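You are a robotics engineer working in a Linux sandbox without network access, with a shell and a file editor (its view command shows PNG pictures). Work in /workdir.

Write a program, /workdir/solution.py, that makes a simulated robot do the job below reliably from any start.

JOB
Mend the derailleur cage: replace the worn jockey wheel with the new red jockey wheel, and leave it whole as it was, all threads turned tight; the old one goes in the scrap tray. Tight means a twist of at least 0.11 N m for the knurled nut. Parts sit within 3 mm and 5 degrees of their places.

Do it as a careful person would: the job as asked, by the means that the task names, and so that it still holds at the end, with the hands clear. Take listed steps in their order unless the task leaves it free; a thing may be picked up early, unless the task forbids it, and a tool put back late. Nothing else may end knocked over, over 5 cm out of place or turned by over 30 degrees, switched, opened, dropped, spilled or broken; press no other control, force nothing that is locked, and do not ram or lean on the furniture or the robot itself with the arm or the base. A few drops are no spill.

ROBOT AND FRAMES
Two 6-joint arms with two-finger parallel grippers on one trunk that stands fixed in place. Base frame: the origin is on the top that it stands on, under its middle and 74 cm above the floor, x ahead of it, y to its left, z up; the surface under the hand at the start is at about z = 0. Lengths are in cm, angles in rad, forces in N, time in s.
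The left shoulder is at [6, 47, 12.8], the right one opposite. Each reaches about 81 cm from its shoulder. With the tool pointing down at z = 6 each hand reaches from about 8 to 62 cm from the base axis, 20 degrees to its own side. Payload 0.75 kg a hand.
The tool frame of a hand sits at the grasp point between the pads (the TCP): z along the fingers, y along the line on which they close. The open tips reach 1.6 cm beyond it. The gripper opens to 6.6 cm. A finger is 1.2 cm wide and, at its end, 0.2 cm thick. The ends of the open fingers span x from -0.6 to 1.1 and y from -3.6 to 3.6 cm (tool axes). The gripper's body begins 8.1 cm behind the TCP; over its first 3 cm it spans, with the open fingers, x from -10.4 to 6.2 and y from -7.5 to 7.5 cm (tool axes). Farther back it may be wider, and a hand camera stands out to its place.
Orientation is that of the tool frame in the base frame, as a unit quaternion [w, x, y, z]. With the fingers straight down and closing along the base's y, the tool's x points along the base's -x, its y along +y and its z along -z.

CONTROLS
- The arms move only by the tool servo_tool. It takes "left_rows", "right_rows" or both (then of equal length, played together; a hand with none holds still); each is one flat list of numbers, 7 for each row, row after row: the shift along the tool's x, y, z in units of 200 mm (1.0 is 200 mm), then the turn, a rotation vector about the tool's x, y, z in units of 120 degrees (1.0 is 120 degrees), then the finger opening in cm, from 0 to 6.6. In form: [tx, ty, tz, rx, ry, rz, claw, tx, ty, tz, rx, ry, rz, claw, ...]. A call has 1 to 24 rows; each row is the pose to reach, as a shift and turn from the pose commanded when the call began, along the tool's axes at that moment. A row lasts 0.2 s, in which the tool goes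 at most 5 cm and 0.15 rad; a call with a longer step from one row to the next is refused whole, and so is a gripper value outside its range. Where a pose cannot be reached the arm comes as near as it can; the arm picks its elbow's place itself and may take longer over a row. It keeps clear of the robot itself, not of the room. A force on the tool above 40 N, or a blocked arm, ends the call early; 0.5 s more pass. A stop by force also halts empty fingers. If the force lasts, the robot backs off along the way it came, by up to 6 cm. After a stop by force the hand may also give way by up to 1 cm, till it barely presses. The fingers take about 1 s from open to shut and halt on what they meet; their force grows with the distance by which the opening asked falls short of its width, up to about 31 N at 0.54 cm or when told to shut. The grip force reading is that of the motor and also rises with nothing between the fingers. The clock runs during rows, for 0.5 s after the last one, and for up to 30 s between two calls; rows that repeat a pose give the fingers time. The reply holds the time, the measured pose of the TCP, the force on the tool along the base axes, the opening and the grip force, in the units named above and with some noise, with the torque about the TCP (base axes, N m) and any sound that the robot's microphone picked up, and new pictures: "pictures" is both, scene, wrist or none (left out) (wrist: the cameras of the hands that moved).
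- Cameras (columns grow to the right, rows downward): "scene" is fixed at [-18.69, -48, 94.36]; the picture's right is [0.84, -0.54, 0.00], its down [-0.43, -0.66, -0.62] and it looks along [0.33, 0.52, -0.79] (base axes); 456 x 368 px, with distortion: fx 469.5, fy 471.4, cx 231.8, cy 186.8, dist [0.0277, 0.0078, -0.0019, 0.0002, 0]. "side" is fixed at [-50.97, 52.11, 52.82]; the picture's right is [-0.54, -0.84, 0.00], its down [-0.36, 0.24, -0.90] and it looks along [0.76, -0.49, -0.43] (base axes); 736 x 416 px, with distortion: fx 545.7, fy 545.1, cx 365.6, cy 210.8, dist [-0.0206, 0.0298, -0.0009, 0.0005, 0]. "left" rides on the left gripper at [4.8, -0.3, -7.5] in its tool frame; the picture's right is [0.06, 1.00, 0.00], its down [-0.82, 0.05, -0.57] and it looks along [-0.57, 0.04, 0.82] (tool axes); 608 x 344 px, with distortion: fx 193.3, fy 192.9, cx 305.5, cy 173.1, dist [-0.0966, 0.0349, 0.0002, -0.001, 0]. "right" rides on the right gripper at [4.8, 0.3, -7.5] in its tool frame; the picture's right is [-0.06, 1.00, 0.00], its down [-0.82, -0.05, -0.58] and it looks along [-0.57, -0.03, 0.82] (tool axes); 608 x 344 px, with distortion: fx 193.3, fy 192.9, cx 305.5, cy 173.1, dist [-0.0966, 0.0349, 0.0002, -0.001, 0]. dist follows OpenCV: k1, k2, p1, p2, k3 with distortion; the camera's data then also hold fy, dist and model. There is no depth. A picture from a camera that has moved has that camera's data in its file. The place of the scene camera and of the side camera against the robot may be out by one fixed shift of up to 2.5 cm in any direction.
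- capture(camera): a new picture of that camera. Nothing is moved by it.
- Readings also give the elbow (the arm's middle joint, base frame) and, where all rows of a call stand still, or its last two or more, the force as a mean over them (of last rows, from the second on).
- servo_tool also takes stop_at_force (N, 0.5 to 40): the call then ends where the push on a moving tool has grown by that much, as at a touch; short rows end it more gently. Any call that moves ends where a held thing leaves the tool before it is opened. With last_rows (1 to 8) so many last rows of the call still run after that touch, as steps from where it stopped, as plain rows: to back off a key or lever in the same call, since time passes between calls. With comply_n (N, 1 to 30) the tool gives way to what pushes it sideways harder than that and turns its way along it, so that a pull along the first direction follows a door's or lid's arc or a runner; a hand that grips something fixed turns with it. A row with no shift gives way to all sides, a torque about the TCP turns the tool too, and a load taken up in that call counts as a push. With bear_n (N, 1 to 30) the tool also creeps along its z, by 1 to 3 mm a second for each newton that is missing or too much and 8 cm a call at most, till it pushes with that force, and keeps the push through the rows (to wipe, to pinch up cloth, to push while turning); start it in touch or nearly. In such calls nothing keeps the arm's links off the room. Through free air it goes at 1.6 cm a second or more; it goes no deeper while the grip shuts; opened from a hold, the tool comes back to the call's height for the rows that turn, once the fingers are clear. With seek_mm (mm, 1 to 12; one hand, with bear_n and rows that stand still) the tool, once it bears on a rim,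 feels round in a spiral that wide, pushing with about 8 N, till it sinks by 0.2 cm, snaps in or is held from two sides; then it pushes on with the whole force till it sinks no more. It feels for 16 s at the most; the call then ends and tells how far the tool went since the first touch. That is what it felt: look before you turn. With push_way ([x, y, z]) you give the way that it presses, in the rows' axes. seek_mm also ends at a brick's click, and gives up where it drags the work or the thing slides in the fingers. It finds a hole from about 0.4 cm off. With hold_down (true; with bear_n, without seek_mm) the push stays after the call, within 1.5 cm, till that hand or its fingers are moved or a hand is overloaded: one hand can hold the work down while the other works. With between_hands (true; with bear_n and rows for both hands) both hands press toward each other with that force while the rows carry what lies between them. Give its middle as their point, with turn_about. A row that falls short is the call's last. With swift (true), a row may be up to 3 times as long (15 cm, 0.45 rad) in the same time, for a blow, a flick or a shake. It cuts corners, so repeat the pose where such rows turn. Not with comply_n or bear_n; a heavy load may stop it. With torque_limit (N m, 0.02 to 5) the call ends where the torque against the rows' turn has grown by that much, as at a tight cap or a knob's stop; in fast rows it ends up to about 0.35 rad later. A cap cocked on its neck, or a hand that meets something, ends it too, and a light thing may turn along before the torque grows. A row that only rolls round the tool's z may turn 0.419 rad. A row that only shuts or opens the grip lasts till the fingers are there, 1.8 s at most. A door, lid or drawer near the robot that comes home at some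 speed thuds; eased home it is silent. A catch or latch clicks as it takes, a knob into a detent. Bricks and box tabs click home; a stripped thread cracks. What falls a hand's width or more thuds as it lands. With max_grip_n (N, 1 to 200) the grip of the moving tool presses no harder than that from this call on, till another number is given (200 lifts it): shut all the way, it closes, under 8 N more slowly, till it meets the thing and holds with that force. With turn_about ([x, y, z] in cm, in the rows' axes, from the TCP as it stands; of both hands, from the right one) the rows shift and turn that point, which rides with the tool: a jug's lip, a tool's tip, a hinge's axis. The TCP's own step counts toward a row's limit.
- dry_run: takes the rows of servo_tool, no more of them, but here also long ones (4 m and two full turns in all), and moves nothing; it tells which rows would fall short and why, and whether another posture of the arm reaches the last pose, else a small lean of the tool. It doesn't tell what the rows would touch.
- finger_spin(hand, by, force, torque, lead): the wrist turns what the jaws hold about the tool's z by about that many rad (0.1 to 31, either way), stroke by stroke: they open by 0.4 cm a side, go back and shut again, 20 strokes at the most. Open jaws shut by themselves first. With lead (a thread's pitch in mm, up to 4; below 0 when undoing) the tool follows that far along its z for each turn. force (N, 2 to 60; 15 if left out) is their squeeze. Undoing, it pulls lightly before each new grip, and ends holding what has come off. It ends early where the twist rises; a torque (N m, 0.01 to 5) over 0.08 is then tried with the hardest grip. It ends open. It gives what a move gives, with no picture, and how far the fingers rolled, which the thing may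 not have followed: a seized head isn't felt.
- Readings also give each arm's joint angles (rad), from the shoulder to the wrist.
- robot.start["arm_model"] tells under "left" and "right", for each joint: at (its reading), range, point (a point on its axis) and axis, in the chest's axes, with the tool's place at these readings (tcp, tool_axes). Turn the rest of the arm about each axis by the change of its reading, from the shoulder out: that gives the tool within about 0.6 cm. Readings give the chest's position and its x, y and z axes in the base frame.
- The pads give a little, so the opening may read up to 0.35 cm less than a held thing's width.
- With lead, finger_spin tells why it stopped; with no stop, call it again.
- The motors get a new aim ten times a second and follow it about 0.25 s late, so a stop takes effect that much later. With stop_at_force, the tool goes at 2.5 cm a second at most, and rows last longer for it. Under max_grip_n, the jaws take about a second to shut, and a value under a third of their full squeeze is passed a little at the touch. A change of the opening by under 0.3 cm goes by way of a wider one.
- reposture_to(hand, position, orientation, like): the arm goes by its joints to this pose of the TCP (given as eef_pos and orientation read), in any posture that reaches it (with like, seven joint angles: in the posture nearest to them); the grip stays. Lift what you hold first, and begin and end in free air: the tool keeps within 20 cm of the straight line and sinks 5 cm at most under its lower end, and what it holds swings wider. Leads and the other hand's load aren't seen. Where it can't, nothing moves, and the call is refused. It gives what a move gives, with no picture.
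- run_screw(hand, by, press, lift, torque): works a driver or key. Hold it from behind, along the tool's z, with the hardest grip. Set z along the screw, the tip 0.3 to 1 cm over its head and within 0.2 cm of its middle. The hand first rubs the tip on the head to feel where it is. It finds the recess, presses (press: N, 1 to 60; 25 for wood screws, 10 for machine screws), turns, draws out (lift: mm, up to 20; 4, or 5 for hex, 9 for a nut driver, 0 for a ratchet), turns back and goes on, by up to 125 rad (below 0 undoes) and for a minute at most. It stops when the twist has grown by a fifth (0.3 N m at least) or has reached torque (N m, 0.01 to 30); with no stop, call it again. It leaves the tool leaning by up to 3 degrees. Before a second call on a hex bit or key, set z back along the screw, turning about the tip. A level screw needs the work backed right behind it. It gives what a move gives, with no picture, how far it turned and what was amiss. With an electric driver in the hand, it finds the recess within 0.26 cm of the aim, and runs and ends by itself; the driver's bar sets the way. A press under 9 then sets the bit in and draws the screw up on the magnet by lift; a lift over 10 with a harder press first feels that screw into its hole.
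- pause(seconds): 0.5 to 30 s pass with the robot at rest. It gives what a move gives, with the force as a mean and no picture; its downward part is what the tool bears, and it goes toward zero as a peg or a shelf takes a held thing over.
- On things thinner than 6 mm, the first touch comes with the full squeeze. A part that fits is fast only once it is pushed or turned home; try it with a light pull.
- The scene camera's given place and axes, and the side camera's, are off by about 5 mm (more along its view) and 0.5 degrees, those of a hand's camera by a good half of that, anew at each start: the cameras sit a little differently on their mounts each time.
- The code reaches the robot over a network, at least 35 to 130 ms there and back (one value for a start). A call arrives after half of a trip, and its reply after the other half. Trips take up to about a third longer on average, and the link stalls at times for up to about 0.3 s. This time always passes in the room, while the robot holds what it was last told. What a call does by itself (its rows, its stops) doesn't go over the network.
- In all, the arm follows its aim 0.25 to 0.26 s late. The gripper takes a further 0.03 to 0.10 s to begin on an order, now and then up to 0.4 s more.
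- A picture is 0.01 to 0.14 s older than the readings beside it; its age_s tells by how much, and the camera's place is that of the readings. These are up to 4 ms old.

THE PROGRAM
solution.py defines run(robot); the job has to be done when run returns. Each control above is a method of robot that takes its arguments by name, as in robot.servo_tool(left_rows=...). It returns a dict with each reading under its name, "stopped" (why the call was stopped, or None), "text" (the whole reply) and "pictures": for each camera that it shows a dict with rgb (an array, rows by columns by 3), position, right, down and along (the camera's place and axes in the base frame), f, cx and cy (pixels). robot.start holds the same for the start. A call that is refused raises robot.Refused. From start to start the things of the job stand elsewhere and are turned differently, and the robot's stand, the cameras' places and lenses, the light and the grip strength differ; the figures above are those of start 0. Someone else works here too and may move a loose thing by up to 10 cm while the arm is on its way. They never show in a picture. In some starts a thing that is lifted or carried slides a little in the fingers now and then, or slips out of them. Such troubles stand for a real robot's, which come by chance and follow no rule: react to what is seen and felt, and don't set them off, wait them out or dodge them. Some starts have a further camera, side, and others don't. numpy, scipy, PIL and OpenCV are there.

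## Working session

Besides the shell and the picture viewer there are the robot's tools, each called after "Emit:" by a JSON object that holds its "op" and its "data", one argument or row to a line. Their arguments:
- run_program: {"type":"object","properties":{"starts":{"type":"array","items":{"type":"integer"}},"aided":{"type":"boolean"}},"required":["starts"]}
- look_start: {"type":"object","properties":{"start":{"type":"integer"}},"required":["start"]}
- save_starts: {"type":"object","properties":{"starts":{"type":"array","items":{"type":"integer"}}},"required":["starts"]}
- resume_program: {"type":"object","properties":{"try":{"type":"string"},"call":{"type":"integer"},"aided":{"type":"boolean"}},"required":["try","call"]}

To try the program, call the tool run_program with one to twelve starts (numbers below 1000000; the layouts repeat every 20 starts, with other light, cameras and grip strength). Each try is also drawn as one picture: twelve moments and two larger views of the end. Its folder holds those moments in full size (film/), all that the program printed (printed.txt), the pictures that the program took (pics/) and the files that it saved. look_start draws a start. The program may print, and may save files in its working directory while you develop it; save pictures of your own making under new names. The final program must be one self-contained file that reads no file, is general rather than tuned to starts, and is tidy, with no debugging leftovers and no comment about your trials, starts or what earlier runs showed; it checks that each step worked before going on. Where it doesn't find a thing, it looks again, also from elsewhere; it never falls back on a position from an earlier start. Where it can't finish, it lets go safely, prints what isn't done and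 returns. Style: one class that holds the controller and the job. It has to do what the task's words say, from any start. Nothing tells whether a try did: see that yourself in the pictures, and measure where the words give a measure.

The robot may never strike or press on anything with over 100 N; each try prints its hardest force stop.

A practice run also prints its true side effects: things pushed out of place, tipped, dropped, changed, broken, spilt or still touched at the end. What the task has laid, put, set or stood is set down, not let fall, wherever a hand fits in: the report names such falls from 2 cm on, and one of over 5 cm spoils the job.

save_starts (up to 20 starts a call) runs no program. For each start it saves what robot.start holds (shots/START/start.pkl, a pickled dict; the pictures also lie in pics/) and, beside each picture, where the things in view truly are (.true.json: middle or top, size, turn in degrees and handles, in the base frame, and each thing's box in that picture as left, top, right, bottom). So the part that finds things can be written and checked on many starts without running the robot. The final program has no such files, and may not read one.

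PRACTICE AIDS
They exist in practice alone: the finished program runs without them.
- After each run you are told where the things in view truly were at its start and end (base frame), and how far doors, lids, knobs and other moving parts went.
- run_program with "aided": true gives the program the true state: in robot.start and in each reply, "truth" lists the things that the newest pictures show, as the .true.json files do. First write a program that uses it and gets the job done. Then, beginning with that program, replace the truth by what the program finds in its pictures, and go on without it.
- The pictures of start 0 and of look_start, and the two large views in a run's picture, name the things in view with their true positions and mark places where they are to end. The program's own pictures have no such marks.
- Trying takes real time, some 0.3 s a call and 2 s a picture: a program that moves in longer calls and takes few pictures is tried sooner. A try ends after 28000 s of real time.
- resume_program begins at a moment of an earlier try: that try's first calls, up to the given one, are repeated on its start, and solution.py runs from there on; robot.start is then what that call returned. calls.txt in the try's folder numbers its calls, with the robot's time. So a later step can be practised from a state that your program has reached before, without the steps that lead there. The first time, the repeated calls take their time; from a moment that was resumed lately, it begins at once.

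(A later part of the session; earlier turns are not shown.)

```bash
cd /workdir && wc -l src/* && cat src/10_geo.py src/20_vis.py
```

```text
  151 src/10_geo.py
  207 src/20_vis.py
  133 src/25_parts.py
  183 src/30_ctl.py
  581 src/40_job.py
   55 src/90_dev.py
 1310 total
"""Mend a derailleur cage: swap its worn jockey wheel for the new red one.

Lengths are in cm and poses are 4 x 4 matrices. Unless said otherwise they are
given in the jig frame: its origin is on the table under the middle of the cage,
y runs along the cage and z points up.
"""
from types import SimpleNamespace as Record

import cv2
import numpy as np
from scipy.spatial.transform import Rotation

UP = np.array([0.0, 0.0, 1.0])
JOINTS = [0, 1, 3, 4, 5, 6]
FRICTION = np.array([4.3, 10., 6.5, 0.7, 0.5, 4.5]) * 1e-3  # rad by which a joint trails its aim
SAG = np.array([0, 20 / 45, 9 / 30, 0, 0, 0]) * 1e-3        # rad for each cm of overhang
TIP = 1.63                                                  # finger tips beyond the TCP
OPEN = 6.6
HOLD_BIAS = 0.04                                            # a held ring is seen this much too near the camera
CLEAR = 11.5                                                # TCP height that carries a part over the cage

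# Edges of one finger in the tool frame, with y counted from its pad: start, end, free side.
FINGER_EDGES = [
    ([0.80, 0.0, 1.60], [-0.12, 0.0, 1.60], [0, -1, 0]),
    ([-0.15, 0.003, 1.60], [-2.30, 0.599, -4.36], [0, -1, 0]),
    ([0.84, 0.308, 1.49], [1.65, 1.913, -2.36], [0, 1, 0]),
    ([-1.72, 2.502, -4.85], [-1.22, 2.311, -3.68], [0, -1, 0]),
    ([2.505, 1.53, -4.375], [2.555, 2.66, -4.33], [0, 0, 1]),
]

# The gripper's body is a cross as seen from above: points along its bars, in the tool frame.
BODY = [[x, 0, 0] for x in (-10.4, -8, -5, -2, 3, 6.2)] + [[x, y, 0] for x in (-1, 1) for y in (-7.5, -4, 4, 7.5)]

BOARD_X, BOARD_Y, BOARD_TOP, BOARD_BEVEL = (-4.0, 8.5), (-8.0, 11.5), 1.5, 0.15
SCREW_INSET, SCREW_RADIUS, SCREW_TOP = 1.2, 0.38, 1.53
STUDS = np.array([[0, -4.2, 0], [0, 4.2, 0]])
# The derailleur as seen from above: x, y and radius of discs that cover it.
DERAILLEUR = np.array([[0, -4.2, 2.7], [0, 0, 1.3], [0, 4.2, 2.7], [3.2, 6.2, 1.4], [5.8, 8.0, 1.6]])
STUD_SHOULDER, STUD_TOP, PITCH = 6.7, 7.75, 0.1
SNUG, TIGHT = 0.08, 0.16  # N m; tight has a margin over the 0.11 asked for
REST_TOP = 1.8
TRAY_HALF, TRAY_FLOOR, TRAY_TOP = np.array([5.0, 6.5]), 0.4, 3.0

# Places to look from, as the left arm takes them; the right arm mirrors them.
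LOOKOUTS = [(4, 20), (4, 5), (8, 30), (14, 10), (-2, 26), (4, -8)]
PARKING_LOOKOUTS = [(0, 22), (8, 26), (8, 16)]
CALIBRATION_POSES = [  # x, y, z, yaw, opening
    (0, 2, 12, 0, 4.5), (0, -4, 12, 0.3, OPEN), (1, 4, 12, -0.8, 3.0),
    (2, 9, 12, -1.5, OPEN), (2, 3, 16, -1.5, 4.5), (0, 9, 12, -0.4, OPEN),
]


# ---------------------------------------------------------------- geometry

def turn(vector):
    return Rotation.from_rotvec(vector).as_matrix()


def rotvec(matrix):
    return Rotation.from_matrix(matrix).as_rotvec()


def norm(vector):
    return np.linalg.norm(vector, axis=-1)


def pose(place=(0, 0, 0), axes=np.eye(3)):
    result = np.eye(4)
    result[:3, :3] = Rotation.from_matrix(axes).as_matrix()
    result[:3, 3] = place
    return result


def upright(place, yaw=0.0):
    return pose(place, turn(UP * yaw))


def hanging(place, yaw=0.0):
    """A tool pose with the fingers down; at yaw 0 they close along y."""
    return upright(place, yaw) @ np.diag([-1.0, 1, -1, 1])


def inv(matrix):
    return np.linalg.inv(matrix)


def carry(frame, points):
    return np.asarray(points, float) @ frame[:3, :3].T + frame[:3, 3]


def gap(start, end):
    """Shift and turn that lead from one pose to another."""
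    return np.r_[end[:3, 3] - start[:3, 3], rotvec(end[:3, :3] @ start[:3, :3].T)]


def nudged(frame, step):
    step = np.r_[step, np.zeros(6 - len(step))]
    return pose(frame[:3, 3] + step[:3], turn(step[3:]) @ frame[:3, :3])


def yaw_of(frame):
    return np.arctan2(-frame[0, 1], frame[1, 1])


def wrapped(angle, period=2 * np.pi):
    return (angle + period / 2) % period - period / 2


def beyond_board(points):
    """How far points lie outside the jig's board, seen from above; below zero over it."""
    bounds = np.array([BOARD_X, BOARD_Y])
    return (abs(points[..., :2] - bounds.mean(1)) - np.ptp(bounds, axis=1) / 2).max(-1)


def beyond_derailleur(points):
    return (norm(points[..., None, :2] - DERAILLEUR[:, :2]) - DERAILLEUR[:, 2]).min(-1)


def crossing(lines):
    """The point nearest to some lines, each given by two of its points."""
    across = [np.eye(3) - np.outer(b - a, b - a) / norm(b - a) ** 2 for a, b in lines]
    return np.linalg.solve(sum(across), sum(matrix @ a for matrix, (a, _) in zip(across, lines)))


def forward(chain, angles):
    """Tool pose and Jacobian of an arm, in the base frame."""
    frame, axes, points = np.eye(4), [], []
    for axis, point, angle in zip(chain.axes, chain.points, angles - chain.angles):
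        axes.append(frame[:3, :3] @ axis)
        points.append(carry(frame, point))
        hinge = np.eye(4)
        hinge[:3, :3] = cv2.Rodrigues(axis * angle)[0]
        hinge[:3, 3] = point - hinge[:3, :3] @ point
        frame = frame @ hinge
    tool = frame @ chain.tool
    return tool, np.c_[np.cross(axes, tool[:3, 3] - points), axes].T


def inverse(chain, goal, angles):
    """Joint angles near the given ones that bring the tool to the goal."""
    for _ in range(40):
        tool, jacobian = forward(chain, angles)
        step = np.linalg.solve(jacobian.T @ jacobian + 1e-5 * np.eye(6), jacobian.T @ gap(tool, goal))
        angles = angles + step / max(1.0, norm(step) / 0.4)
        if norm(step) < 1e-3:
            break
    return angles


def sag(chain, angles):
    return SAG * forward(chain, angles)[1][2]


# ---------------------------------------------------------------- pictures

def make_view(picture, camera, gains):
    lens = np.array([[picture["f"], 0, picture["cx"]],
                     [0, picture.get("fy", picture["f"]), picture["cy"]], [0, 0, 1]])
    return Record(image=(picture["rgb"] * gains).astype(np.float32), camera=camera, lens=lens,
                  dist=np.array(picture.get("dist", np.zeros(5)), float),
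                  clear=np.ones(picture["rgb"].shape[:2], np.uint8))


def camera_pose(picture):
    return pose(picture["position"], np.array([picture[key] for key in ("right", "down", "along")]).T)


def project(view, points):
    local = carry(inv(view.camera), points)
    depth = np.maximum(local[..., 2], 0.05)
    x, y = local[..., 0] / depth, local[..., 1] / depth
    k1, k2, p1, p2, k3 = view.dist
    r = np.minimum(x * x + y * y, 4.0)
    bulge = 1 + r * (k1 + r * (k2 + r * k3))
    bent = np.stack([x * bulge + 2 * p1 * x * y + p2 * (r + 2 * x * x),
                     y * bulge + p1 * (r + 2 * y * y) + 2 * p2 * x * y], -1)
    return np.clip(bent * np.diag(view.lens)[:2] + view.lens[:2, 2], -1e4, 1e4)


def in_frame(view, pixels, margin=4):
    return np.all((pixels > margin) & (pixels < np.array(view.image.shape[1::-1]) - 1 - margin), axis=-1)


def sample(image, pixels):
    pixels = pixels.astype(np.float32)
    return cv2.remap(image, pixels[..., 0], pixels[..., 1], cv2.INTER_LINEAR, borderMode=cv2.BORDER_REPLICATE)


def colours_at(view, points):
    return sample(view.image, project(view, points)[None])[0]


def plan_view(view, centre, reach, cell):
    """The picture laid on the level plane through centre: points, colours, and which are seen."""
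    steps = np.arange(-reach, reach + cell / 2, cell)
    x, y = np.meshgrid(steps, steps)
    points = np.stack([x, y, 0 * x], -1) + centre
    pixels = project(view, points)
    return points, sample(view.image, pixels), in_frame(view, pixels, 1) & (sample(view.clear, pixels) > 0)


def warmth(colour):
    return (colour[..., 0] - colour[..., 2]) / (colour.sum(-1) + 30)


def yellowness(colour):
    return (np.minimum(colour[..., 0], colour[..., 1]) - colour[..., 2]) / (colour.sum(-1) + 60)


def redness(colour):
    return (colour[..., 0] - colour[..., 1]) / (colour.sum(-1) + 30)


def is_wood(colour):
    return (warmth(colour) > 0.1) & (yellowness(colour) < 0.17) & (redness(colour) < 0.25)


def board_edge(inside, outside):
    return (warmth(inside) - warmth(outside)) * (warmth(inside) > 0.1) * (warmth(outside) < 0.0)


def screw_edge(inside, outside):
    pale = (abs(warmth(inside)) < 0.09) & (inside.sum(-1) > 0.7 * outside.sum(-1))
    return (warmth(outside) - warmth(inside)) * (warmth(outside) > 0.1) * pale


def black_edge(inside, outside):
    black = (np.ptp(inside, axis=-1) < 25) & (inside.max(-1) < 110)
    return (outside.sum(-1) - inside.sum(-1)) / (outside.sum(-1) + 30) * black


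def straight(start, end, outward, count):
    """A straight edge as points, tangents and outward directions."""
    start, end = np.array(start, float), np.array(end, float)
    points = start + (np.arange(count)[:, None] + 0.5) / count * (end - start)
    return np.stack(np.broadcast_arrays(points, (end - start) / norm(end - start), np.array(outward, float)))


def ring(centre, radius, count=36):
    """A round edge in the same form; a negative radius makes it a hole."""
    angles = np.arange(count) * 2 * np.pi / count
    outward = np.c_[np.cos(angles), np.sin(angles), 0 * angles]
    return np.stack([centre + radius * outward, np.cross(UP, outward), outward])


def silhouette(edge, height, frame, view):
    """The outline of an upright wall: its top edge where it faces away, else its foot."""
    points, tangents, outward = edge @ frame[:3, :3].T
    points = points + frame[:3, 3]
    facing = ((view.camera[:3, 3] - points) * outward).sum(1) > 0
    return np.stack([points - height * facing[:, None] * frame[:3, 2], tangents, outward])


def board_outline(view):
    (x0, x1), (y0, y1), z = BOARD_X, BOARD_Y, BOARD_TOP - BOARD_BEVEL
    sides = [straight([x, y0, z], [x, y1, z], [way, 0, 0], 60) for x, way in ((x0, -1), (x1, 1))]
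    sides += [straight([x0, y, z], [x1, y, z], [0, way, 0], 36) for y, way in ((y0, -1), (y1, 1))]
    screws = [ring([x, y, SCREW_TOP], SCREW_RADIUS, 12)
              for x in (x0 + SCREW_INSET, x1 - SCREW_INSET) for y in (y0 + SCREW_INSET, y1 - SCREW_INSET)]
    return [(silhouette(np.hstack(sides), z, np.eye(4), view), board_edge), (np.hstack(screws), screw_edge)]


def finger_outline(opening):
    one = np.hstack([straight(*edge, int(4 + 3 * norm(np.subtract(*edge[:2])))) for edge in FINGER_EDGES])
    one[0, :, 1] += opening / 2
    return [(np.hstack([one, one * [1, -1, 1]]), black_edge)]


def mask_fingers(view, tool, opening):
    """Mark the pixels behind the fingers as not seen."""
    tip, inner, outer, _, knuckle = np.array(FINGER_EDGES)[:, :2] + [0, opening / 2, 0]
    for side in (-1, 1):
        corners = project(view, carry(tool, np.array([inner[1], tip[1], tip[0], outer[1], knuckle[1]]) * [1, side, 1]))
        beyond = [corners[-1] + [side * 400, 0], corners[0] + [side * 400, 400], corners[0] + [0, 400]]
        cv2.fillPoly(view.clear, [np.vstack([corners, beyond]).round().astype(np.int32)], 0)


def find_edges(image, pixels, normals, reach, rate):
    """For each pixel, how far along its normal the best rated colour step lies, and its rating."""
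    step, half = 0.25, 8
    span = int(reach / step) + 2 * half
    along = np.arange(-span, span + 1) * step
    across = normals[:, ::-1] * [-0.7, 0.7]
    profile = sum(sample(image, (pixels + k * across)[:, None] + along[None, :, None] * normals[:, None])
                  for k in (-1, 0, 1)) / 3

    def shifted(by):
        return profile[:, 2 * half + by:len(along) - 2 * half + by]

    inside, outside, offsets = shifted(-half), shifted(half), along[2 * half:-2 * half]
    change = outside - inside
    change = change / ((change ** 2).sum(-1, keepdims=True) + 1e-6)
    steep = np.clip(((shifted(3) - shifted(-3)) * change).sum(-1), 0, 1)
    rating = np.maximum(rate(inside, outside), 0) * steep * (1 - 0.4 * (offsets / reach) ** 2)
    row, best = np.arange(len(pixels)), rating.argmax(1)
    window = profile[row[:, None], best[:, None] + np.arange(half, 3 * half + 1)]
    share = ((window - inside[row, best][:, None]) * change[row, best][:, None]).sum(-1)
    return offsets[best] + (0.5 - np.clip(share, 0.2, 0.8)).sum(1) * step / 0.6, rating[row, best]


def fit_outline(view, outline, frame, doubt, reaches):
    """Move an outline, which rides with the frame, onto the picture's edges.

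    doubt holds the six standard deviations of the frame's place and turn. The result holds
    the moved frame, the information that the picture gave, and how many points fit.
    """
    edges = np.hstack([edge for edge, _ in outline])
    bounds = np.cumsum([0] + [edge.shape[1] for edge, _ in outline])
    step, prior = np.zeros(6), np.diag(np.asarray(doubt, float) ** -2)

    def drawn(by, offset=0.0):
        return project(view, carry(nudged(frame, by) @ inv(frame), edges[0] + offset))

    for reach in reaches:
        pixels = drawn(step)
        normals = (drawn(step, 0.01 * edges[1]) - pixels)[:, ::-1] * [1, -1]
        normals *= (np.sign((normals * (drawn(step, 0.01 * edges[2]) - pixels)).sum(1))
                    / (norm(normals) + 1e-12))[:, None]
        offsets, ratings = np.hstack([find_edges(view.image, pixels[a:b], normals[a:b], reach, rate)
                                      for (_, rate), a, b in zip(outline, bounds, bounds[1:])])
        visible = in_frame(view, pixels) & (sample(view.clear, (pixels + 3 * normals)[None])[0] > 0)
        usable = (ratings > 0.05) & visible
        found = pixels + offsets[:, None] * normals
        slopes = np.array([((drawn(step + 1e-4 * axis) - pixels) * normals).sum(1) / 1e-4 for axis in np.eye(6)]).T
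        for _ in range(5):
            misses = ((drawn(step) - found) * normals).sum(1)
            weights = usable / (1 + (4 * misses / reach) ** 2) * (2 / reach) ** 2
            information = slopes.T * weights @ slopes
            step -= np.linalg.solve(information + prior, slopes.T @ (weights * misses) + prior @ step)
    fits = usable & (abs(misses) < 1.0)
    return Record(frame=nudged(frame, step), information=information, count=fits.sum(),
                  share=fits.sum() / max(usable.sum(), 1), cover=fits.sum() / max(visible.sum(), 1))


def find_board(view, centre):
    """Rough pose of the jig in the view's frame, by matching a wooden rectangle, and the match (up to 1)."""
    cell = 0.5
    points, colours, seen = plan_view(view, np.r_[centre[:2], BOARD_TOP], 45, cell)
    dark = np.ptp(colours, axis=-1) < 0.15 * colours.max(-1) + 5
    votes = np.where(is_wood(colours), 1, np.where(dark | (warmth(colours) > 0.1), 0, -1)) * seen
    steps = np.arange(-14, 14.1, cell)
    grid = np.stack(np.meshgrid(steps, steps), -1)
    half = np.array([np.ptp(BOARD_X), np.ptp(BOARD_Y)]) / 2
    middle = np.array([np.mean(BOARD_X), np.mean(BOARD_Y), BOARD_TOP])
    best = (-1, None, 0)
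    for yaw in np.arange(-np.pi / 2, np.pi / 2, np.pi / 36):
        beyond = (abs(grid @ turn(UP * yaw)[:2, :2]) - half).max(-1)
        inner, outer = beyond < 0, (beyond > 0.5) & (beyond < 2.5)
        match = cv2.filter2D(votes.astype(np.float32), -1, (inner / inner.sum() - outer / outer.sum()) / 2)
        peak = np.unravel_index(match.argmax(), match.shape)
        if match[peak] > best[0]:
            best = (match[peak], points[peak], yaw)

    def brass_seen(jig):
        return sum((yellowness(plan_view(view, carry(jig, stud + 8.2 * UP), 2, 0.2)[1]) > 0.17).mean() ** 0.5
                   for stud in STUDS)

    return max((upright(best[1], best[2] + flip) @ pose(-middle) for flip in (0, np.pi)), key=brass_seen), best[0]
```

```bash
cd /workdir && cat src/25_parts.py src/30_ctl.py
```

```text
# ---------------------------------------------------------------- parts

def brass(colour):
    return np.clip((yellowness(colour) - 0.11) / 0.08, 0, 1.5)


def green(colour):
    return np.clip((colour[..., 1] - colour[..., ::2].max(-1)) / (colour.sum(-1) + 30) / 0.07, 0, 1.5)


def red(colour):
    return np.clip((redness(colour) - 0.15) / 0.15, 0, 1.5)


def brown(colour):
    return np.clip(warmth(colour) / 0.08, 0, 1.5)


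def pale(colour):
    return np.log(colour.min(-1) + 15) / 0.25


def dark(colour):
    return -np.log(colour.max(-1) + 15) / 0.25


def feature(edge, tone, wall=0.0, margin=0.2):
    """An edge of a part's top face: the tone falls across it; wide margins mark a ragged edge."""
    return Record(edge=edge, tone=tone, wall=wall, margin=margin)


def plate_features():
    end = ring(STUDS[1], 1.45, 24)[:, 1:7]
    quarter = np.hstack([straight([0.97, 0, 0], [0.97, 1.9, 0], [1, 0, 0], 4),
                         straight([0.97, 1.9, 0], [1.42, 3.9, 0], [1, 0, 0], 5), end])
    rim = np.hstack([quarter * [x, y, 1] for x in (-1, 1) for y in (-1, 1)])
    return [feature(rim, dark, 0.4)]


def make_part(name, stud):
    """A part on its stud: seat is the height of its foot there, bite that of the finger tips above its foot."""
    origin = np.zeros(3)
    seat, height, width, bite, features = {
        "nut": (7.12, 1.08, 1.9, 0.3, [feature(ring(origin, 0.92), brass, 1.08)]),
        "cage plate": (6.7, 0.42, 0.62, 0.6, plate_features()),
        "dust cover": (6.23, 0.45, 2.1, 0.15, [feature(ring(origin, 1.05), pale, 0.2),
                                               feature(ring(origin, -0.5, 12), pale)]),
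        "bearing seal": (5.83, 0.4, 2.7, 0.09, [feature(ring(origin, 1.35), green, 0.4),
                                                feature(ring(origin, -0.48, 12), green, 0.2)]),
        "worn wheel": (5.02, 0.8, 5.45, 0.25, [feature(ring(origin, 2.3), dark, margin=0.8),
                                               feature(ring(origin, -0.92), brown)]),
        "new wheel": (5.02, 0.8, 5.45, 0.25, [feature(ring(origin, 2.3), red, margin=0.8),
                                              feature(ring(origin, -0.92), red)]),
    }[name]
    return Record(name=name, seat=seat, height=height, width=width, bite=bite, features=features,
                  claw=min(width + 1.3, OPEN), round=name != "cage plate",
                  stud=stud, mounted=True, frame=pose(stud + seat * UP), yaw=0.0)


def beside(part, alongs, outwards):
    """Points on both sides of a part between the fingers, in the tool's axes."""
    return [[x, side * (part.width / 2 + y), 0] for x in alongs for y in outwards for side in (-1, 1)]


def hemmed_in(part, place, yaw):
    """How far the derailleur juts into the room that upright fingers need to take a part lying below it."""
    fingers = carry(hanging(place, yaw), beside(part, (-1.8, 0, 1.8), (0.5, 2.4)))
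    room = min(beyond_derailleur(fingers).min(), beyond_derailleur(place) - part.width / 2)
    return max(-room, 0) if place[2] < BOARD_TOP + 2 else 0


def spot_part(view, part, centre, reach):
    """Likely poses of the part's foot on the level of centre, best first."""
    cell = max(0.07, reach / 160)
    points, colours, seen = plan_view(view, centre + part.height * UP, reach + 6.5, cell)
    border, size = int(6.4 / cell), len(points)
    tones = [np.where(seen, item.tone(colours), np.nan).astype(np.float32) for item in part.features]

    def shifted(image, offset):
        column, row = border + np.round(offset[:2] / cell).astype(int)
        return image[row:row + size - 2 * border, column:column + size - 2 * border]

    def match(yaw):
        total, count = 0, 0
        for item, tone in zip(part.features, tones):
            for point, _, outward in zip(*item.edge @ turn(UP * yaw).T):
                fall = shifted(tone, point - item.margin * outward) - shifted(tone, point + item.margin * outward)
                total, count = total + np.nan_to_num(np.clip(fall, -0.5, 1), nan=0.3), count + 1
        return cv2.GaussianBlur(total / count, (0, 0), 0.07 / cell)

    yaws = np.zeros(1) if part.round else np.arange(-np.pi / 2, np.pi / 2, np.pi / 48)
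    matches = np.array([match(yaw) for yaw in yaws])
    best, places, found = matches.max(0), shifted(points, np.zeros(2)) - part.height * UP, []
    while best.max() > 0.5 and len(found) < 5:
        peak = np.unravel_index(best.argmax(), best.shape)
        found.append(Record(frame=upright(places[peak], yaws[matches.argmax(0)[peak]]), match=best[peak]))
        best[norm(places - places[peak]) < 2] = 0
    return found


def fit_part(view, part, frame, doubt=(0.3, 0.3, 1e-3, 1e-4, 1e-4, 0.1), reaches=(5, 3, 2)):
    outline = [(silhouette(item.edge, item.wall, frame @ pose(part.height * UP), view),
                lambda inside, outside, tone=item.tone: 0.15 * (tone(inside) - tone(outside)))
               for item in part.features if item.margin < 0.5]
    return fit_outline(view, outline, frame, np.r_[doubt[:5], 1e-4 if part.round else doubt[5]], reaches)


def free_room(view, centre, part):
    """Points of the bench, and how much bare bench would be left round the part if it lay there."""
    cell = 0.25
    points, colours, seen = plan_view(view, centre, 20, cell)
    tint = warmth(cv2.blur(colours, (3, 3)))
    bench = np.median(tint[seen & (tint < 0)])
    bare = (seen & (abs(tint - bench) < 0.45 * abs(bench)) & (beyond_board(points) > 0)).astype(np.uint8)
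    if not part.round:
        bare = cv2.erode(bare, np.ones((int(7 / cell), 1)))
    room = cv2.distanceTransform(np.pad(bare, 1), cv2.DIST_L2, 5)[1:-1, 1:-1] * cell
    return points.reshape(-1, 3), room.ravel() - max(part.width / 2, 1.4)


def spot_tray(view, centre):
    """The pose of the tray's floor, with y along its length, and whether all of the tray is seen."""
    points, colours, seen = plan_view(view, np.r_[centre[:2], TRAY_TOP], 25, 0.25)
    yellow = cv2.morphologyEx(((brass(colours) > 0.7) & seen).astype(np.float32), cv2.MORPH_OPEN, np.ones((2, 2)))
    densest = np.unravel_index(cv2.GaussianBlur(yellow, (0, 0), 20).argmax(), yellow.shape)
    patch = points[(yellow > 0) & (norm(points - points[densest]) < 11)][:, :2]
    if len(patch) < 400:
        return None, False
    middle, (width, length), degrees = cv2.minAreaRect(patch.astype(np.float32))
    return (upright([*middle, TRAY_FLOOR], np.radians(degrees + 90 * (width > length))),
            np.all(abs(np.sort([width, length]) - 2 * TRAY_HALF) < 1.4))


class CageMender:
    """Drives both arms through the repair."""

    def __init__(self, robot):
        self.robot = robot
        self.reply = robot.start
        self.right, self.left = self.make_arm("right"), self.make_arm("left")
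        self.parts, self.tray = [], None

    # ------------------------------------------------------------ arms

    def make_arm(self, name):
        model = self.reply["arm_model"][name]
        chest = pose(self.reply["chest position"], np.array(self.reply["chest axes"]).T)
        axes = np.array(model["axis"])[JOINTS] @ chest[:3, :3].T
        chain = Record(angles=np.array(model["at"])[JOINTS], points=carry(chest, model["point"])[JOINTS],
                       axes=axes / norm(axes)[:, None], tool=chest @ pose(model["tcp"], np.array(model["tool_axes"]).T))
        arm = Record(name=name, side=np.sign(chain.points[0, 1]), chain=chain, base=np.eye(4), offsets=np.zeros(6),
                     lag=np.zeros(6), claw=OPEN, sightings=[], load=None, hold=None)
        picture = self.robot.capture(camera=name)["pictures"][name]
        black = picture["rgb"][-30:, np.r_[30:100, -100:-30]].mean((0, 1))
        arm.gains = black.mean() / black
        arm.mount = inv(self.read_tool(arm)) @ camera_pose(picture)
        arm.finger_fits = [Record(frame=arm.mount, information=np.diag(np.repeat([0.4, 0.007], 3) ** -2.0))]
        return arm

    def read(self, arm, key):
        return np.array(self.reply[f"{arm.name}_{key}"], float)

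    def read_tool(self, arm):
        axes = Rotation.from_quat(np.roll(self.read(arm, "orientation"), -1)).as_matrix()
        return pose(self.read(arm, "eef_pos"), axes)

    def angles(self, arm):
        return inverse(arm.chain, self.read_tool(arm), self.read(arm, "joint angles")[JOINTS])

    def tool(self, arm):
        """Where the tool truly is, as far as the calibration knows."""
        return arm.base @ forward(arm.chain, self.angles(arm) + arm.offsets)[0]

    def move(self, arm, goal, claw=None, stride=3.0, rest=1, touching=False, **options):
        """Go straight to the goal, leading each joint by its sag and friction. False if stopped."""
        arm.claw = arm.claw if claw is None else claw
        chain, start, angles = arm.chain, self.tool(arm), self.angles(arm)
        spin = np.r_[0, 0, 0, UP] * (wrapped(yaw_of(goal) - yaw_of(start) - angles[5]) + angles[5])
        way = gap(start, nudged(goal, -spin))
        count = int(max(norm(way[:3]) / stride, (norm(way[3:]) + norm(spin)) / 0.12)) + 1
        aims = [angles + sag(chain, angles) + arm.lag]
        for k in range(1, count + 1):
            stage = nudged(nudged(start, way * k / count), spin * k / count)
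            ahead = inverse(chain, inv(arm.base) @ stage, angles + arm.offsets) - arm.offsets
            arm.lag = np.clip(arm.lag + 4 * (ahead - angles), -FRICTION, FRICTION)
            angles = ahead
            aims.append(angles + sag(chain, angles) + arm.lag)
        aims += aims[-1:] * rest
        for first in range(0, len(aims) - 1, 24):
            origin, *rows = [forward(chain, aim)[0] for aim in aims[first:first + 25]]
            if not self.servo(arm, [gap(np.eye(4), inv(origin) @ row) for row in rows], **options):
                return False
        arm.lag = np.clip(arm.lag + angles - self.angles(arm), *np.outer([-1, 1], FRICTION + 0.06 * touching))
        return True

    def servo(self, arm, steps, **options):
        rows = [float(value) for step in steps for value in (*step[:3] / 20, *step[3:] / np.radians(120), arm.claw)]
        self.reply = self.robot.servo_tool(**{f"{arm.name}_rows": rows}, **options)
        if self.reply["stopped"]:
            arm.lag = np.zeros(6)
        if arm.load and self.read(arm, "gripper_width") < arm.load.width - 0.45:
            part, arm.load = arm.load, None
            part.frame, part.mounted = self.tool(arm) @ arm.hold, False
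            part.frame[2, 3] = 0
            raise RuntimeError(f"the {part.name} slipped out of the fingers")
        return not self.reply["stopped"]

    def settle(self, arm, goal, within=0.05, tries=12):
        """Correct the tool's place until it rests on the goal; the last tries may end a little farther off."""
        for count in range(tries + 4):
            miss = gap(self.tool(arm), goal)
            if max(norm(miss[:2]), abs(miss[2]), 3 * norm(miss[3:])) < within + 0.015 * max(count + 4 - tries, 0):
                return
            if norm(self.read(arm, "contact_force")) > 11 or not self.move(arm, goal):
                return

    def roll(self, arm, angle, rise=0.0, pace=0.4, **options):
        """Turn the tool about its own axis, anticlockwise as seen from above."""
        shares = np.linspace(0, 1, int(abs(angle) / pace) + 2)[1:, None]
        arm.lag[5] = -np.sign(angle) * FRICTION[5]
        return self.servo(arm, shares * [0, 0, -rise, 0, 0, -angle], **options)

    def roll_to(self, arm, yaw):
        self.roll(arm, yaw - np.pi / 2 - wrapped(yaw_of(self.tool(arm)) - np.pi / 2))

    def fingers(self, arm, claw, **options):
        arm.claw = claw
        self.servo(arm, np.zeros((2, 6)), **options)
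        return float(self.read(arm, "gripper_width"))

    # ------------------------------------------------------------ calibration

    def look(self, arm):
        picture = self.robot.capture(camera=arm.name)["pictures"][arm.name]
        view = make_view(picture, self.tool(arm) @ arm.mount, arm.gains)
        mask_fingers(view, self.tool(arm), float(self.read(arm, "gripper_width")))
        return view

    def sight_fingers(self, arm, view):
        """Learn how the camera sits on the hand from the outline of the empty fingers."""
        own = Record(**{**vars(view), "camera": arm.mount, "clear": np.ones_like(view.clear)})
        outline = finger_outline(float(self.read(arm, "gripper_width")))
        fit = fit_outline(own, outline, arm.mount, np.repeat([0.4, 0.007], 3), (30, 20, 12, 8, 4, 2, 2))
        if fit.count > 60 and fit.share > 0.8:
            arm.finger_fits.append(Record(frame=arm.mount @ inv(fit.frame) @ arm.mount, information=fit.information))

    def sight_board(self, arm, view, reaches=(6, 3, 2)):
        """Fix the camera's pose by the jig's board and refine the calibration with it."""
        for stage in (reaches, (2, 2)):
            fit = fit_outline(view, board_outline(view), view.camera, np.repeat([2.0, 0.1], 3), stage)
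            view.camera = view.camera @ inv(fit.frame) @ view.camera
        good = fit.count > 90 and fit.share > 0.8
        if good:
            blur = inv(fit.information + 1e-3 * np.eye(6)) + np.diag(np.repeat([0.015, 0.001], 3) ** 2)
            arm.sightings.append(Record(angles=self.angles(arm), frame=view.camera, information=inv(blur)))
            self.calibrate(arm)
        view.camera = self.tool(arm) @ arm.mount
        return good

    def calibrate(self, arm):
        """Fit the joints' zero errors, the base's pose and the camera's mount to all sightings."""
        def lever(offset):
            matrix = np.eye(6)
            matrix[:3, 3:] = np.cross(np.eye(3), offset).T
            return matrix

        for _ in range(4):
            level = np.r_[0, 0, arm.base[2, 3], np.cross(UP, arm.base[:3, 2])]
            doubt = np.array([0.05] * 6 + [5, 5, 0.5, 0.02, 0.02, 0.3])
            terms = [(np.eye(18)[:12], -np.r_[arm.offsets, level], np.diag(doubt ** -2))]
            terms += [(np.eye(18)[12:], gap(arm.mount, fit.frame), fit.information) for fit in arm.finger_fits]
            for sighting in arm.sightings:
                tool, jacobian = forward(arm.chain, sighting.angles + arm.offsets)
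                tool = arm.base @ tool
                camera = tool @ arm.mount
                slopes = np.c_[lever(camera[:3, 3] - tool[:3, 3]) @ np.kron(np.eye(2), arm.base[:3, :3]) @ jacobian,
                               lever(camera[:3, 3] - arm.base[:3, 3]), np.kron(np.eye(2), tool[:3, :3])]
                terms.append((slopes, gap(camera, sighting.frame), sighting.information))
            step = np.linalg.solve(sum(slopes.T @ weight @ slopes for slopes, _, weight in terms),
                                   sum(slopes.T @ weight @ miss for slopes, miss, weight in terms))
            arm.offsets = arm.offsets + step[:6]
            arm.base, arm.mount = nudged(arm.base, step[6:12]), nudged(arm.mount, step[12:])
            if norm(step) < 0.1:
                break

    def find_jig(self, arm):
        """Find the jig with this hand's camera; from then on the arm works in the jig frame."""
        arm.base, arm.sightings = np.eye(4), []
        middle = (self.left.chain.points[0] + self.right.chain.points[0]) / 2 * [1, 1, 0] + [8, 0, 0]
        fixed = [make_view(picture, camera_pose(picture), 1.0)
                 for name, picture in self.robot.start["pictures"].items() if name in ("scene", "side")]
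        guesses = sorted((find_board(view, middle) for view in fixed), key=lambda guess: -guess[1])
        spots = [jig[:3, 3] for jig, _ in guesses if norm(jig[:3, 3] - middle) < 15]
        for spot in spots + [middle + [0, arm.side * y, 0] for y in (0, 12, -6)]:
            self.move(arm, hanging([max(spot[0], middle[0] - 2), spot[1] + 4 * arm.side, 17]), OPEN, rest=2)
            view = self.look(arm)
            self.sight_fingers(arm, view)
            arm.base = inv(find_board(view, spot)[0])
            view.camera = self.tool(arm) @ arm.mount
            if self.sight_board(arm, view, (25, 25, 15, 8, 4)):
                return
            arm.base = np.eye(4)
        raise RuntimeError("the derailleur's jig was not found")

    def get_bearings(self, arm):
        """Calibrate an arm by looking at the jig from several sides."""
        self.find_jig(arm)
        for x, y, z, yaw, claw in CALIBRATION_POSES:
            self.move(arm, hanging([x, arm.side * y, z], arm.side * yaw), claw, rest=3)
            view = self.look(arm)
            self.sight_fingers(arm, view)
            self.sight_board(arm, view, (25, 15, 8, 4))
        if len(arm.sightings) < 4 or len(arm.finger_fits) < 3:
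            raise RuntimeError(f"the {arm.name} hand could not be calibrated")
```

```bash
cd /workdir && sed -n 1,330p src/40_job.py
```

```text
    # ------------------------------------------------------------ finding things

    def travel(self, arm, goal, claw=None, within=1.5):
        """Go to the goal over the top of the cage and round the robot's trunk."""
        tool = self.tool(arm)
        if norm(gap(tool, goal)[:2]) > 1 or norm(gap(tool, goal)[3:]) > 0.1:
            start, end = (nudged(frame, UP * max(CLEAR - frame[2, 3], 0)) for frame in (tool, goal))
            if tool[2, 3] < CLEAR - 0.5:
                self.move(arm, start, stride=1.5)
            way = gap(start, end)[:3]
            shares = np.linspace(0, 1, 11)
            outward = (start[:3, 3] + shares[:, None] * way - arm.base[:3, 3]) * [1, 1, 0]
            k = norm(outward).argmin()
            if norm(outward[k]) < min(13.5, *norm(outward[[0, -1]]) - 0.8):
                self.move(arm, hanging(start[:3, 3] + shares[k] * way + outward[k] * (15 / norm(outward[k]) - 1),
                                       yaw_of(start) + shares[k] * wrapped(yaw_of(end) - yaw_of(start))))
            self.move(arm, end, claw)
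        care = {"stop_at_force": 18} if goal[2, 3] < CLEAR - 2 else {}
        if not self.move(arm, goal, claw, stride=1.5, rest=2, **care) or norm(gap(self.tool(arm), goal)[:3]) > within:
            raise RuntimeError(f"the {arm.name} hand did not get there")

    def easy_yaw(self, arm, place):
        """The yaw at which the wrist is in the middle of its range."""
        way = place - carry(arm.base, arm.chain.points[0])
        return np.arctan2(way[1], way[0])

    def free_yaw(self, arm, place, choices=None, trouble=lambda yaw: 0):
        """A yaw that is easy on the wrist and keeps the hand off the trunk and the back of the bench."""
        easy = self.easy_yaw(arm, place)
        liked = 0 if beyond_board(place) < 0 and choices is None else easy
        inward = (arm.base[:3, 3] - place)[:2]

        def awkwardness(yaw):
            body = carry(inv(arm.base) @ hanging(place, yaw), BODY)
            behind = norm(inward) < 16 and arm.side * (np.arctan2(inward[1], inward[0]) - yaw) > 0
            return (abs(yaw - liked) + max(0, 6.5 - norm(body[:, :2]).min()) ** 2 / 2 + 5 * behind
                    + max(0, body[:, 0].max() - 30) + trouble(yaw))

        return min(-arm.side * np.arange(-2, 11) * np.pi / 12 if choices is None else choices, key=awkwardness)

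    def look_down(self, arm, place, yaw=None, height=CLEAR):
        """Put the camera nearly over a place and look."""
        goal = hanging([*place[:2], height], self.free_yaw(arm, place) if yaw is None else yaw)
        self.travel(arm, goal @ pose([0.16 * (height + 7.5 - place[2]) - arm.mount[0, 3], 0, 0]),
                    None if arm.load else OPEN, within=6)
        return self.look(arm)

    def parking_place(self, arm, part):
        """A bare place on the open bench, with room for the part and the fingers."""
        options = []
        for x, y in PARKING_LOOKOUTS:
            centre = np.array([x, arm.side * y, 0.0])
            points, room = free_room(self.look_down(arm, centre, -arm.side * np.pi / 2, 18), centre, part)
            in_base = carry(inv(arm.base), points)
            off_middle, from_trunk = abs(in_base[:, 0] - 11), norm(in_base)
            from_shoulder = norm((in_base - arm.chain.points[0])[:, :2])
            merit = (3 * np.minimum(room, 2.5) + 2 * np.minimum(from_trunk, 21) + np.minimum(from_shoulder, 26)
                     - 1.2 * np.maximum(off_middle, 8) - 0.2 * abs(arm.side * points[:, 1] - 17))
            fit = (room > 1.6) & (from_trunk > 16) & (off_middle < 14) & (from_shoulder > 21) & (from_shoulder < 50)
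            options += zip(merit[fit], points[fit])
        if not options:
            raise RuntimeError("there is no room to put it down")
        out('park', part.name, carry(inv(arm.base), max(options, key=lambda option: option[0])[1]), len(options) / 16)  # DEV
        return max(options, key=lambda option: option[0])[1]

    def survey(self, arm, last_seen):
        """Look at the bench from above, one stretch after another: yields each place with its view."""
        places = [np.array([x, arm.side * y, 0.0]) for x, y in LOOKOUTS]
        for place in places if last_seen is None else [last_seen[:3, 3], *places]:
            yield place, self.look_down(arm, place, height=18)

    def locate(self, arm, part):
        """Find a loose part, first where it was last seen and then all round."""
        if part.frame is not None and self.examine(arm, part, part.frame):
            return
        for place, view in self.survey(arm, part.frame):
            guesses = spot_part(view, part, np.r_[place[:2], BOARD_TOP / 2], 16)
            guesses += [guess for guess in spot_part(view, part, UP * part.seat, 7) if abs(guess.frame[0, 3]) < 3]
            guesses = [guess for guess in guesses if guess.match > 0.6 and self.could_lie(arm, part, guess.frame)]
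            for guess in sorted(guesses, key=lambda guess: -guess.match)[:4]:
                if self.examine(arm, part, guess.frame):
                    return
        raise RuntimeError(f"the {part.name} was not found")

    def could_lie(self, arm, part, frame):
        """False for places out of reach and for those of parts that look alike."""
        place = frame[:3, 3]
        in_base = carry(inv(arm.base), place)
        taken = [*STUDS, *(other.frame[:3, 3] for other in self.parts if other is not part and other.round)]
        return (norm((place - part.stud)[:2]) < 0.5 or not part.round or norm((taken - place)[:, :2]).min() > 1) \
            and in_base[0] < 36 and norm(in_base - arm.chain.points[0]) < 62 and -1 < place[2] < STUD_TOP + 0.6

    def examine(self, arm, part, frame):
        """Fix a part's height from two sides, and its pose with the hand ready above it."""
        def seen(view, reach):
            guesses = spot_part(view, part, frame[:3, 3], reach)
            return fit_part(view, part, guesses[0].frame).frame if guesses and guesses[0].match > 0.62 else None

        yaw, sights = self.grip_yaw(arm, part, frame), []
        aside = turn(UP * yaw)[:, 1]
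        aside *= np.sign(aside @ (carry(arm.base, [18, 14 * arm.side, 0]) - frame[:3, 3]))
        for shift in (5, 0):
            view = self.look_down(arm, frame[:3, 3] + shift * aside, yaw)
            frame = seen(view, 2.5)
            if frame is None:
                return False
            sights.append((view.camera[:3, 3], frame[:3, 3] + UP * part.height))
        place = frame[:3, 3] = crossing(sights) - UP * part.height
        out('triangulated', part.name, place)  # DEV
        if not self.could_lie(arm, part, frame):
            return False
        if norm((place - part.stud)[:2]) < 0.3 and place[2] > part.seat - 0.6:
            height = np.clip(place[2], part.seat, STUD_TOP) if part.name == "nut" else part.seat
            part.frame, part.mounted = pose(part.stud + UP * height), True
            return True
        levels = [BOARD_TOP] if beyond_board(place) < 0 else [TRAY_FLOOR] if self.in_tray(place) else [0, REST_TOP]
        frame[2, 3] = next((level for level in levels if place[2] < level + 0.8), place[2])
        part.yaw = self.grip_yaw(arm, part, frame, view)
        if not hemmed_in(part, place, part.yaw):
            self.travel(arm, hanging(frame[:3, 3] + UP * (TIP + 3.6), part.yaw), min(part.width + 2, OPEN))
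            frame = seen(self.look(arm), 1.5)
        if frame is not None:
            part.frame = frame
        return frame is not None

    def grip_yaw(self, arm, part, frame, view=None):
        """The yaw to take a part at; given a view, one where the ground beside it is bare."""
        place = frame[:3, 3]
        if not part.round or self.in_tray(place):
            needed, middle = yaw_of(self.tray) if part.round else yaw_of(frame) + np.pi / 2, -arm.side * np.pi / 3
            return self.free_yaw(arm, place, middle + wrapped(needed + np.array([0, np.pi]) - middle))
        if view is None:
            return self.free_yaw(arm, place)
        ground = np.median(colours_at(view, ring(place, part.width / 2 + 0.7)[0]), axis=0)
        prints = beside(part, (-0.4, 0.3, 1.1), (0.4, 0.8, 1.2))

        def clutter(yaw):
            colours = colours_at(view, carry(hanging(place, yaw), prints))
            odd = (abs(warmth(colours) - warmth(ground)) > 0.08) | (abs(dark(colours) - dark(ground)) > 2.5)
            return 8 * odd.mean() + 20 * hemmed_in(part, place, yaw)

        return self.free_yaw(arm, place, trouble=clutter)

    def find_tray(self, arm):
        for place, view in self.survey(arm, self.tray):
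            tray, whole = spot_tray(view, place)
            if tray is not None and norm((tray[:3, 3] - place)[:2]) > 1:
                tray, whole = spot_tray(self.look_down(arm, tray[:3, 3], height=20), tray[:3, 3])
            out('tray', whole, tray is not None and (tray[:3, 3], np.degrees(yaw_of(tray))))  # DEV
            if whole:
                self.tray = tray
                return
        raise RuntimeError("the scrap tray was not found")

    def in_tray(self, place):
        return self.tray is not None and np.all(abs(carry(inv(self.tray), place)[:2]) < TRAY_HALF)

    def worn_stud(self, arm):
        """The stud whose wheel is not red."""
        for y in (0, -3, 3):
            view = self.look_down(arm, np.array([0, y, 6.0]), 0, 14)
            shares = [np.mean(red(colours_at(view, ring(stud + 5.8 * UP, 1.9)[0])) > 0.5) for stud in STUDS]
            out('red shares', shares)  # DEV
            if np.ptp(shares) > 0.15:
                return STUDS[np.argmin(shares)]
        raise RuntimeError("the worn wheel was not told from the good one")

    # ------------------------------------------------------------ handling

    def touch_down(self, arm, goal, beyond):
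        """Go down by small steps till the tool bears on something, at most so far beyond the goal."""
        self.move(arm, nudged(goal, UP * 0.3), stride=0.5, touching=True)
        for depth in np.arange(-0.1, beyond + 0.6, 0.15):
            above = gap(goal, self.tool(arm))[2]
            if self.push(arm) > (4 if above > 0.2 - depth else 9):
                return True
            if above < -beyond:
                break
            self.move(arm, nudged(goal, -UP * depth), stride=0.2, touching=True)
        return False

    def draw_out(self, arm, part):
        """Slide a fallen part away from the derailleur: a small one pinched, a large one under the shut fingers."""
        x, y, z = place = part.frame[:3, 3]
        end = np.array([x, BOARD_Y[1] + 4, z] if y > STUDS[1, 1] else [BOARD_X[1] - 2.4, min(y, -2), z])
        way = (end - place) / norm(end - place)
        if part.round and part.width < 3:
            touch, claw, yaw = 0, part.claw, np.arctan2(-way[1], -way[0])
        else:
            touch, claw, yaw = way * (part.width / 2 - 0.8) + UP * part.height, 0, -arm.side * np.pi / 2
        if (place + touch)[0] < 1 and abs(y) < 6:
            raise RuntimeError(f"the {part.name} lies out of reach behind the cage")
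        lean = np.clip((2.4 - beyond_derailleur(place + touch)) / 3.5, 0, 0.5) * np.cross(UP, way)
        start = nudged(hanging(place + touch, yaw), np.r_[0, 0, 0, lean]) @ pose(-TIP * UP)
        self.travel(arm, start @ pose(-7 * UP), claw)
        if not self.move(arm, start @ pose(-0.8 * UP), stride=0.5, stop_at_force=14):
            raise RuntimeError(f"the fingers did not get to the {part.name}")
        self.touch_down(arm, nudged(start, UP * 0.3), 0.9)
        self.fingers(arm, 0)
        self.look(arm); out('touched', truth('wheel', 'nut'))  # DEV
        self.move(arm, nudged(self.tool(arm), end - place), stride=0.3, touching=True, bear_n=1 if claw else 4)
        self.fingers(arm, claw)
        self.move(arm, nudged(self.tool(arm), UP * 3), stride=0.5)
        part.frame[:3, 3] = end

    def grip(self, arm, part, yaw):
        """Come down round a part, feel for the ground under a loose one, and shut the fingers."""
        def tips_at(height):
            return hanging(part.frame[:3, 3] + UP * (height + TIP), yaw)

        self.travel(arm, tips_at(part.bite + 1.4), part.claw)
        self.settle(arm, tips_at(part.bite + 1.4), 0.15)
        if not part.mounted:
            ground = tips_at(0 if part.round else part.height)
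            if self.touch_down(arm, ground, 0.3):
                out('ground', part.name, '%.2f' % gap(ground, self.tool(arm))[2])  # DEV
                part.frame[2, 3] += min(gap(ground, self.tool(arm))[2], 0.35)
        for bite in part.bite + np.array([0.0, 0.06, 0.12]):
            self.move(arm, tips_at(bite + 0.07), stride=0.5, rest=2, touching=True)
            self.settle(arm, tips_at(bite), 0.06)
            miss = gap(self.tool(arm), tips_at(bite))
            if norm(miss[:2]) > 0.3 or abs(miss[2]) > 0.4 * part.height:
                raise RuntimeError(f"the fingers did not get round the {part.name}")
            excess = self.fingers(arm, 0) - part.width
            if -0.4 < excess < 0.1:
                self.take(arm, part)
                return
            out('regrip', part.name, excess)  # DEV
            self.fingers(arm, part.claw)
            if excess < 0:
                break
        raise RuntimeError(f"the fingers did not shut on the {part.name}")

    def take(self, arm, part):
        """Note that the fingers hold the part, and how."""
        tool = self.tool(arm)
        arm.load, arm.hold = part, inv(tool) @ upright(part.frame[:3, 3], yaw_of(tool) - np.pi / 2)
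        arm.hold[1, 3] = 0

    def lift(self, arm, height):
        tool = self.tool(arm)
        self.move(arm, nudged(tool, UP), stride=0.3, touching=True)
        if self.push(arm) < -9 or not self.move(arm, nudged(tool, UP * height), stride=0.5):
            raise RuntimeError(f"the {arm.load.name} is stuck")
        arm.load.mounted = False

    def check_hold(self, arm):
        """See how the part lies in the fingers."""
        part, tool, view = arm.load, self.tool(arm), self.look(arm)
        frames = [tool @ arm.hold]
        frames += [nudged(frames[0], gap(frames[0], guess.frame)[:3])
                   for guess in spot_part(view, part, self.foot(arm), 0.8)[:1]]
        fit = max((fit_part(view, part, frame) for frame in frames), key=lambda fit: fit.count)
        out('hold', part.name, gap(arm.hold, inv(tool) @ fit.frame) * [1, 1, 1, 57, 57, 57], fit.count, '%.2f %.2f' % (fit.share, fit.cover), true_hold(self, arm))  # DEV
        if fit.cover > 0.55:
            arm.hold = nudged(inv(tool) @ fit.frame, [-HOLD_BIAS * part.round, 0, 0])
        return view

    def holding_at(self, arm, place, yaw):
        """The tool pose that brings the held part's foot level onto a place."""
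        return upright(place, yaw - np.pi / 2) @ inv(arm.hold)

    def foot(self, arm):
        return (self.tool(arm) @ arm.hold)[:3, 3]

    def push(self, arm):
        return self.read(arm, "contact_force")[2]

    def let_go(self, arm):
        part, tool = arm.load, self.tool(arm)
        part.frame, arm.load = tool @ arm.hold, None
        self.move(arm, tool, touching=True)
        self.fingers(arm, part.claw)
        self.move(arm, nudged(tool, UP * 3), stride=1.0)

    def set_down(self, arm, place):
        """Lower the held part till it stands on the place, and let go."""
        part = arm.load
        goal = self.holding_at(arm, place, self.grip_yaw(arm, part, pose(place)))
        self.travel(arm, nudged(goal, UP * 4))
        self.move(arm, nudged(goal, UP * 0.6), stride=0.5, stop_at_force=14)
        self.settle(arm, nudged(goal, UP * 0.6), 0.2)
        if self.foot(arm)[2] > place[2] + 1:
            raise RuntimeError("something is in the way")
        self.touch_down(arm, goal, 0.6)
        self.let_go(arm)
        part.frame[2, 3] = place[2]

    def slide_on(self, arm, place, yaw):
        """Lower the held part over the stud onto its place, backing off and aiming anew where it catches."""
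        def above(point, height):
            return self.holding_at(arm, np.r_[point[:2], height], yaw)

        self.travel(arm, above(place, STUD_TOP + 1))
        self.sight_board(arm, self.check_hold(arm))
        level, catches = STUD_TOP + 0.15, 0
        for _ in range(32):
            aim = place + 0.045 * np.sqrt(max(catches - 2, 0)) * turn(UP * 2.4 * catches)[0]
            self.settle(arm, above(aim, level), 0.05 if level > STUD_TOP else 0.08)
            level = max(level - 0.45, place[2] - 0.1)
            self.move(arm, above(aim, level), stride=0.15, touching=True)
            foot = self.foot(arm)
            out('peck', arm.load.name, catches, foot - place, '%.2f' % (level - place[2]), self.read(arm, 'contact_force'))  # DEV
            if foot[2] < max(place[2] + 0.2, STUD_SHOULDER - 0.3):
                self.move(arm, above(foot, place[2]), stride=0.15, touching=True)
                out('seated', self.foot(arm) - place, self.read(arm, 'contact_force'))  # DEV
                return
            if self.push(arm) > 3.5:
                level, catches = foot[2] + 0.15, catches + 1
                self.move(arm, above(aim, level))
        raise RuntimeError(f"the {arm.load.name} does not go over the stud")

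    # ------------------------------------------------------------ steps of the job

    def grip_nut(self, arm, nut, yaw, back=0.0):
        """Shut the fingers on a nut on its stud, just above the plate."""
        goal, claw = hanging(nut.frame[:3, 3] + UP * (nut.bite + TIP), yaw) @ pose([back, 0, 0]), arm.claw
        for _ in range(3):
            self.move(arm, goal, stride=0.5)
            self.settle(arm, goal, 0.06 if back else 0.09)
            if -0.6 < self.fingers(arm, 0.7) - nut.width < 0.15:
                return
            self.fingers(arm, max(claw, 3.6))
            goal = nudged(goal, UP * 0.1)
        raise RuntimeError("the fingers did not shut on the nut")

    def wrench(self, arm, nut, way):
        """Give a nut a short, strong turn; true if it withstood the twist that counts as tight.
```

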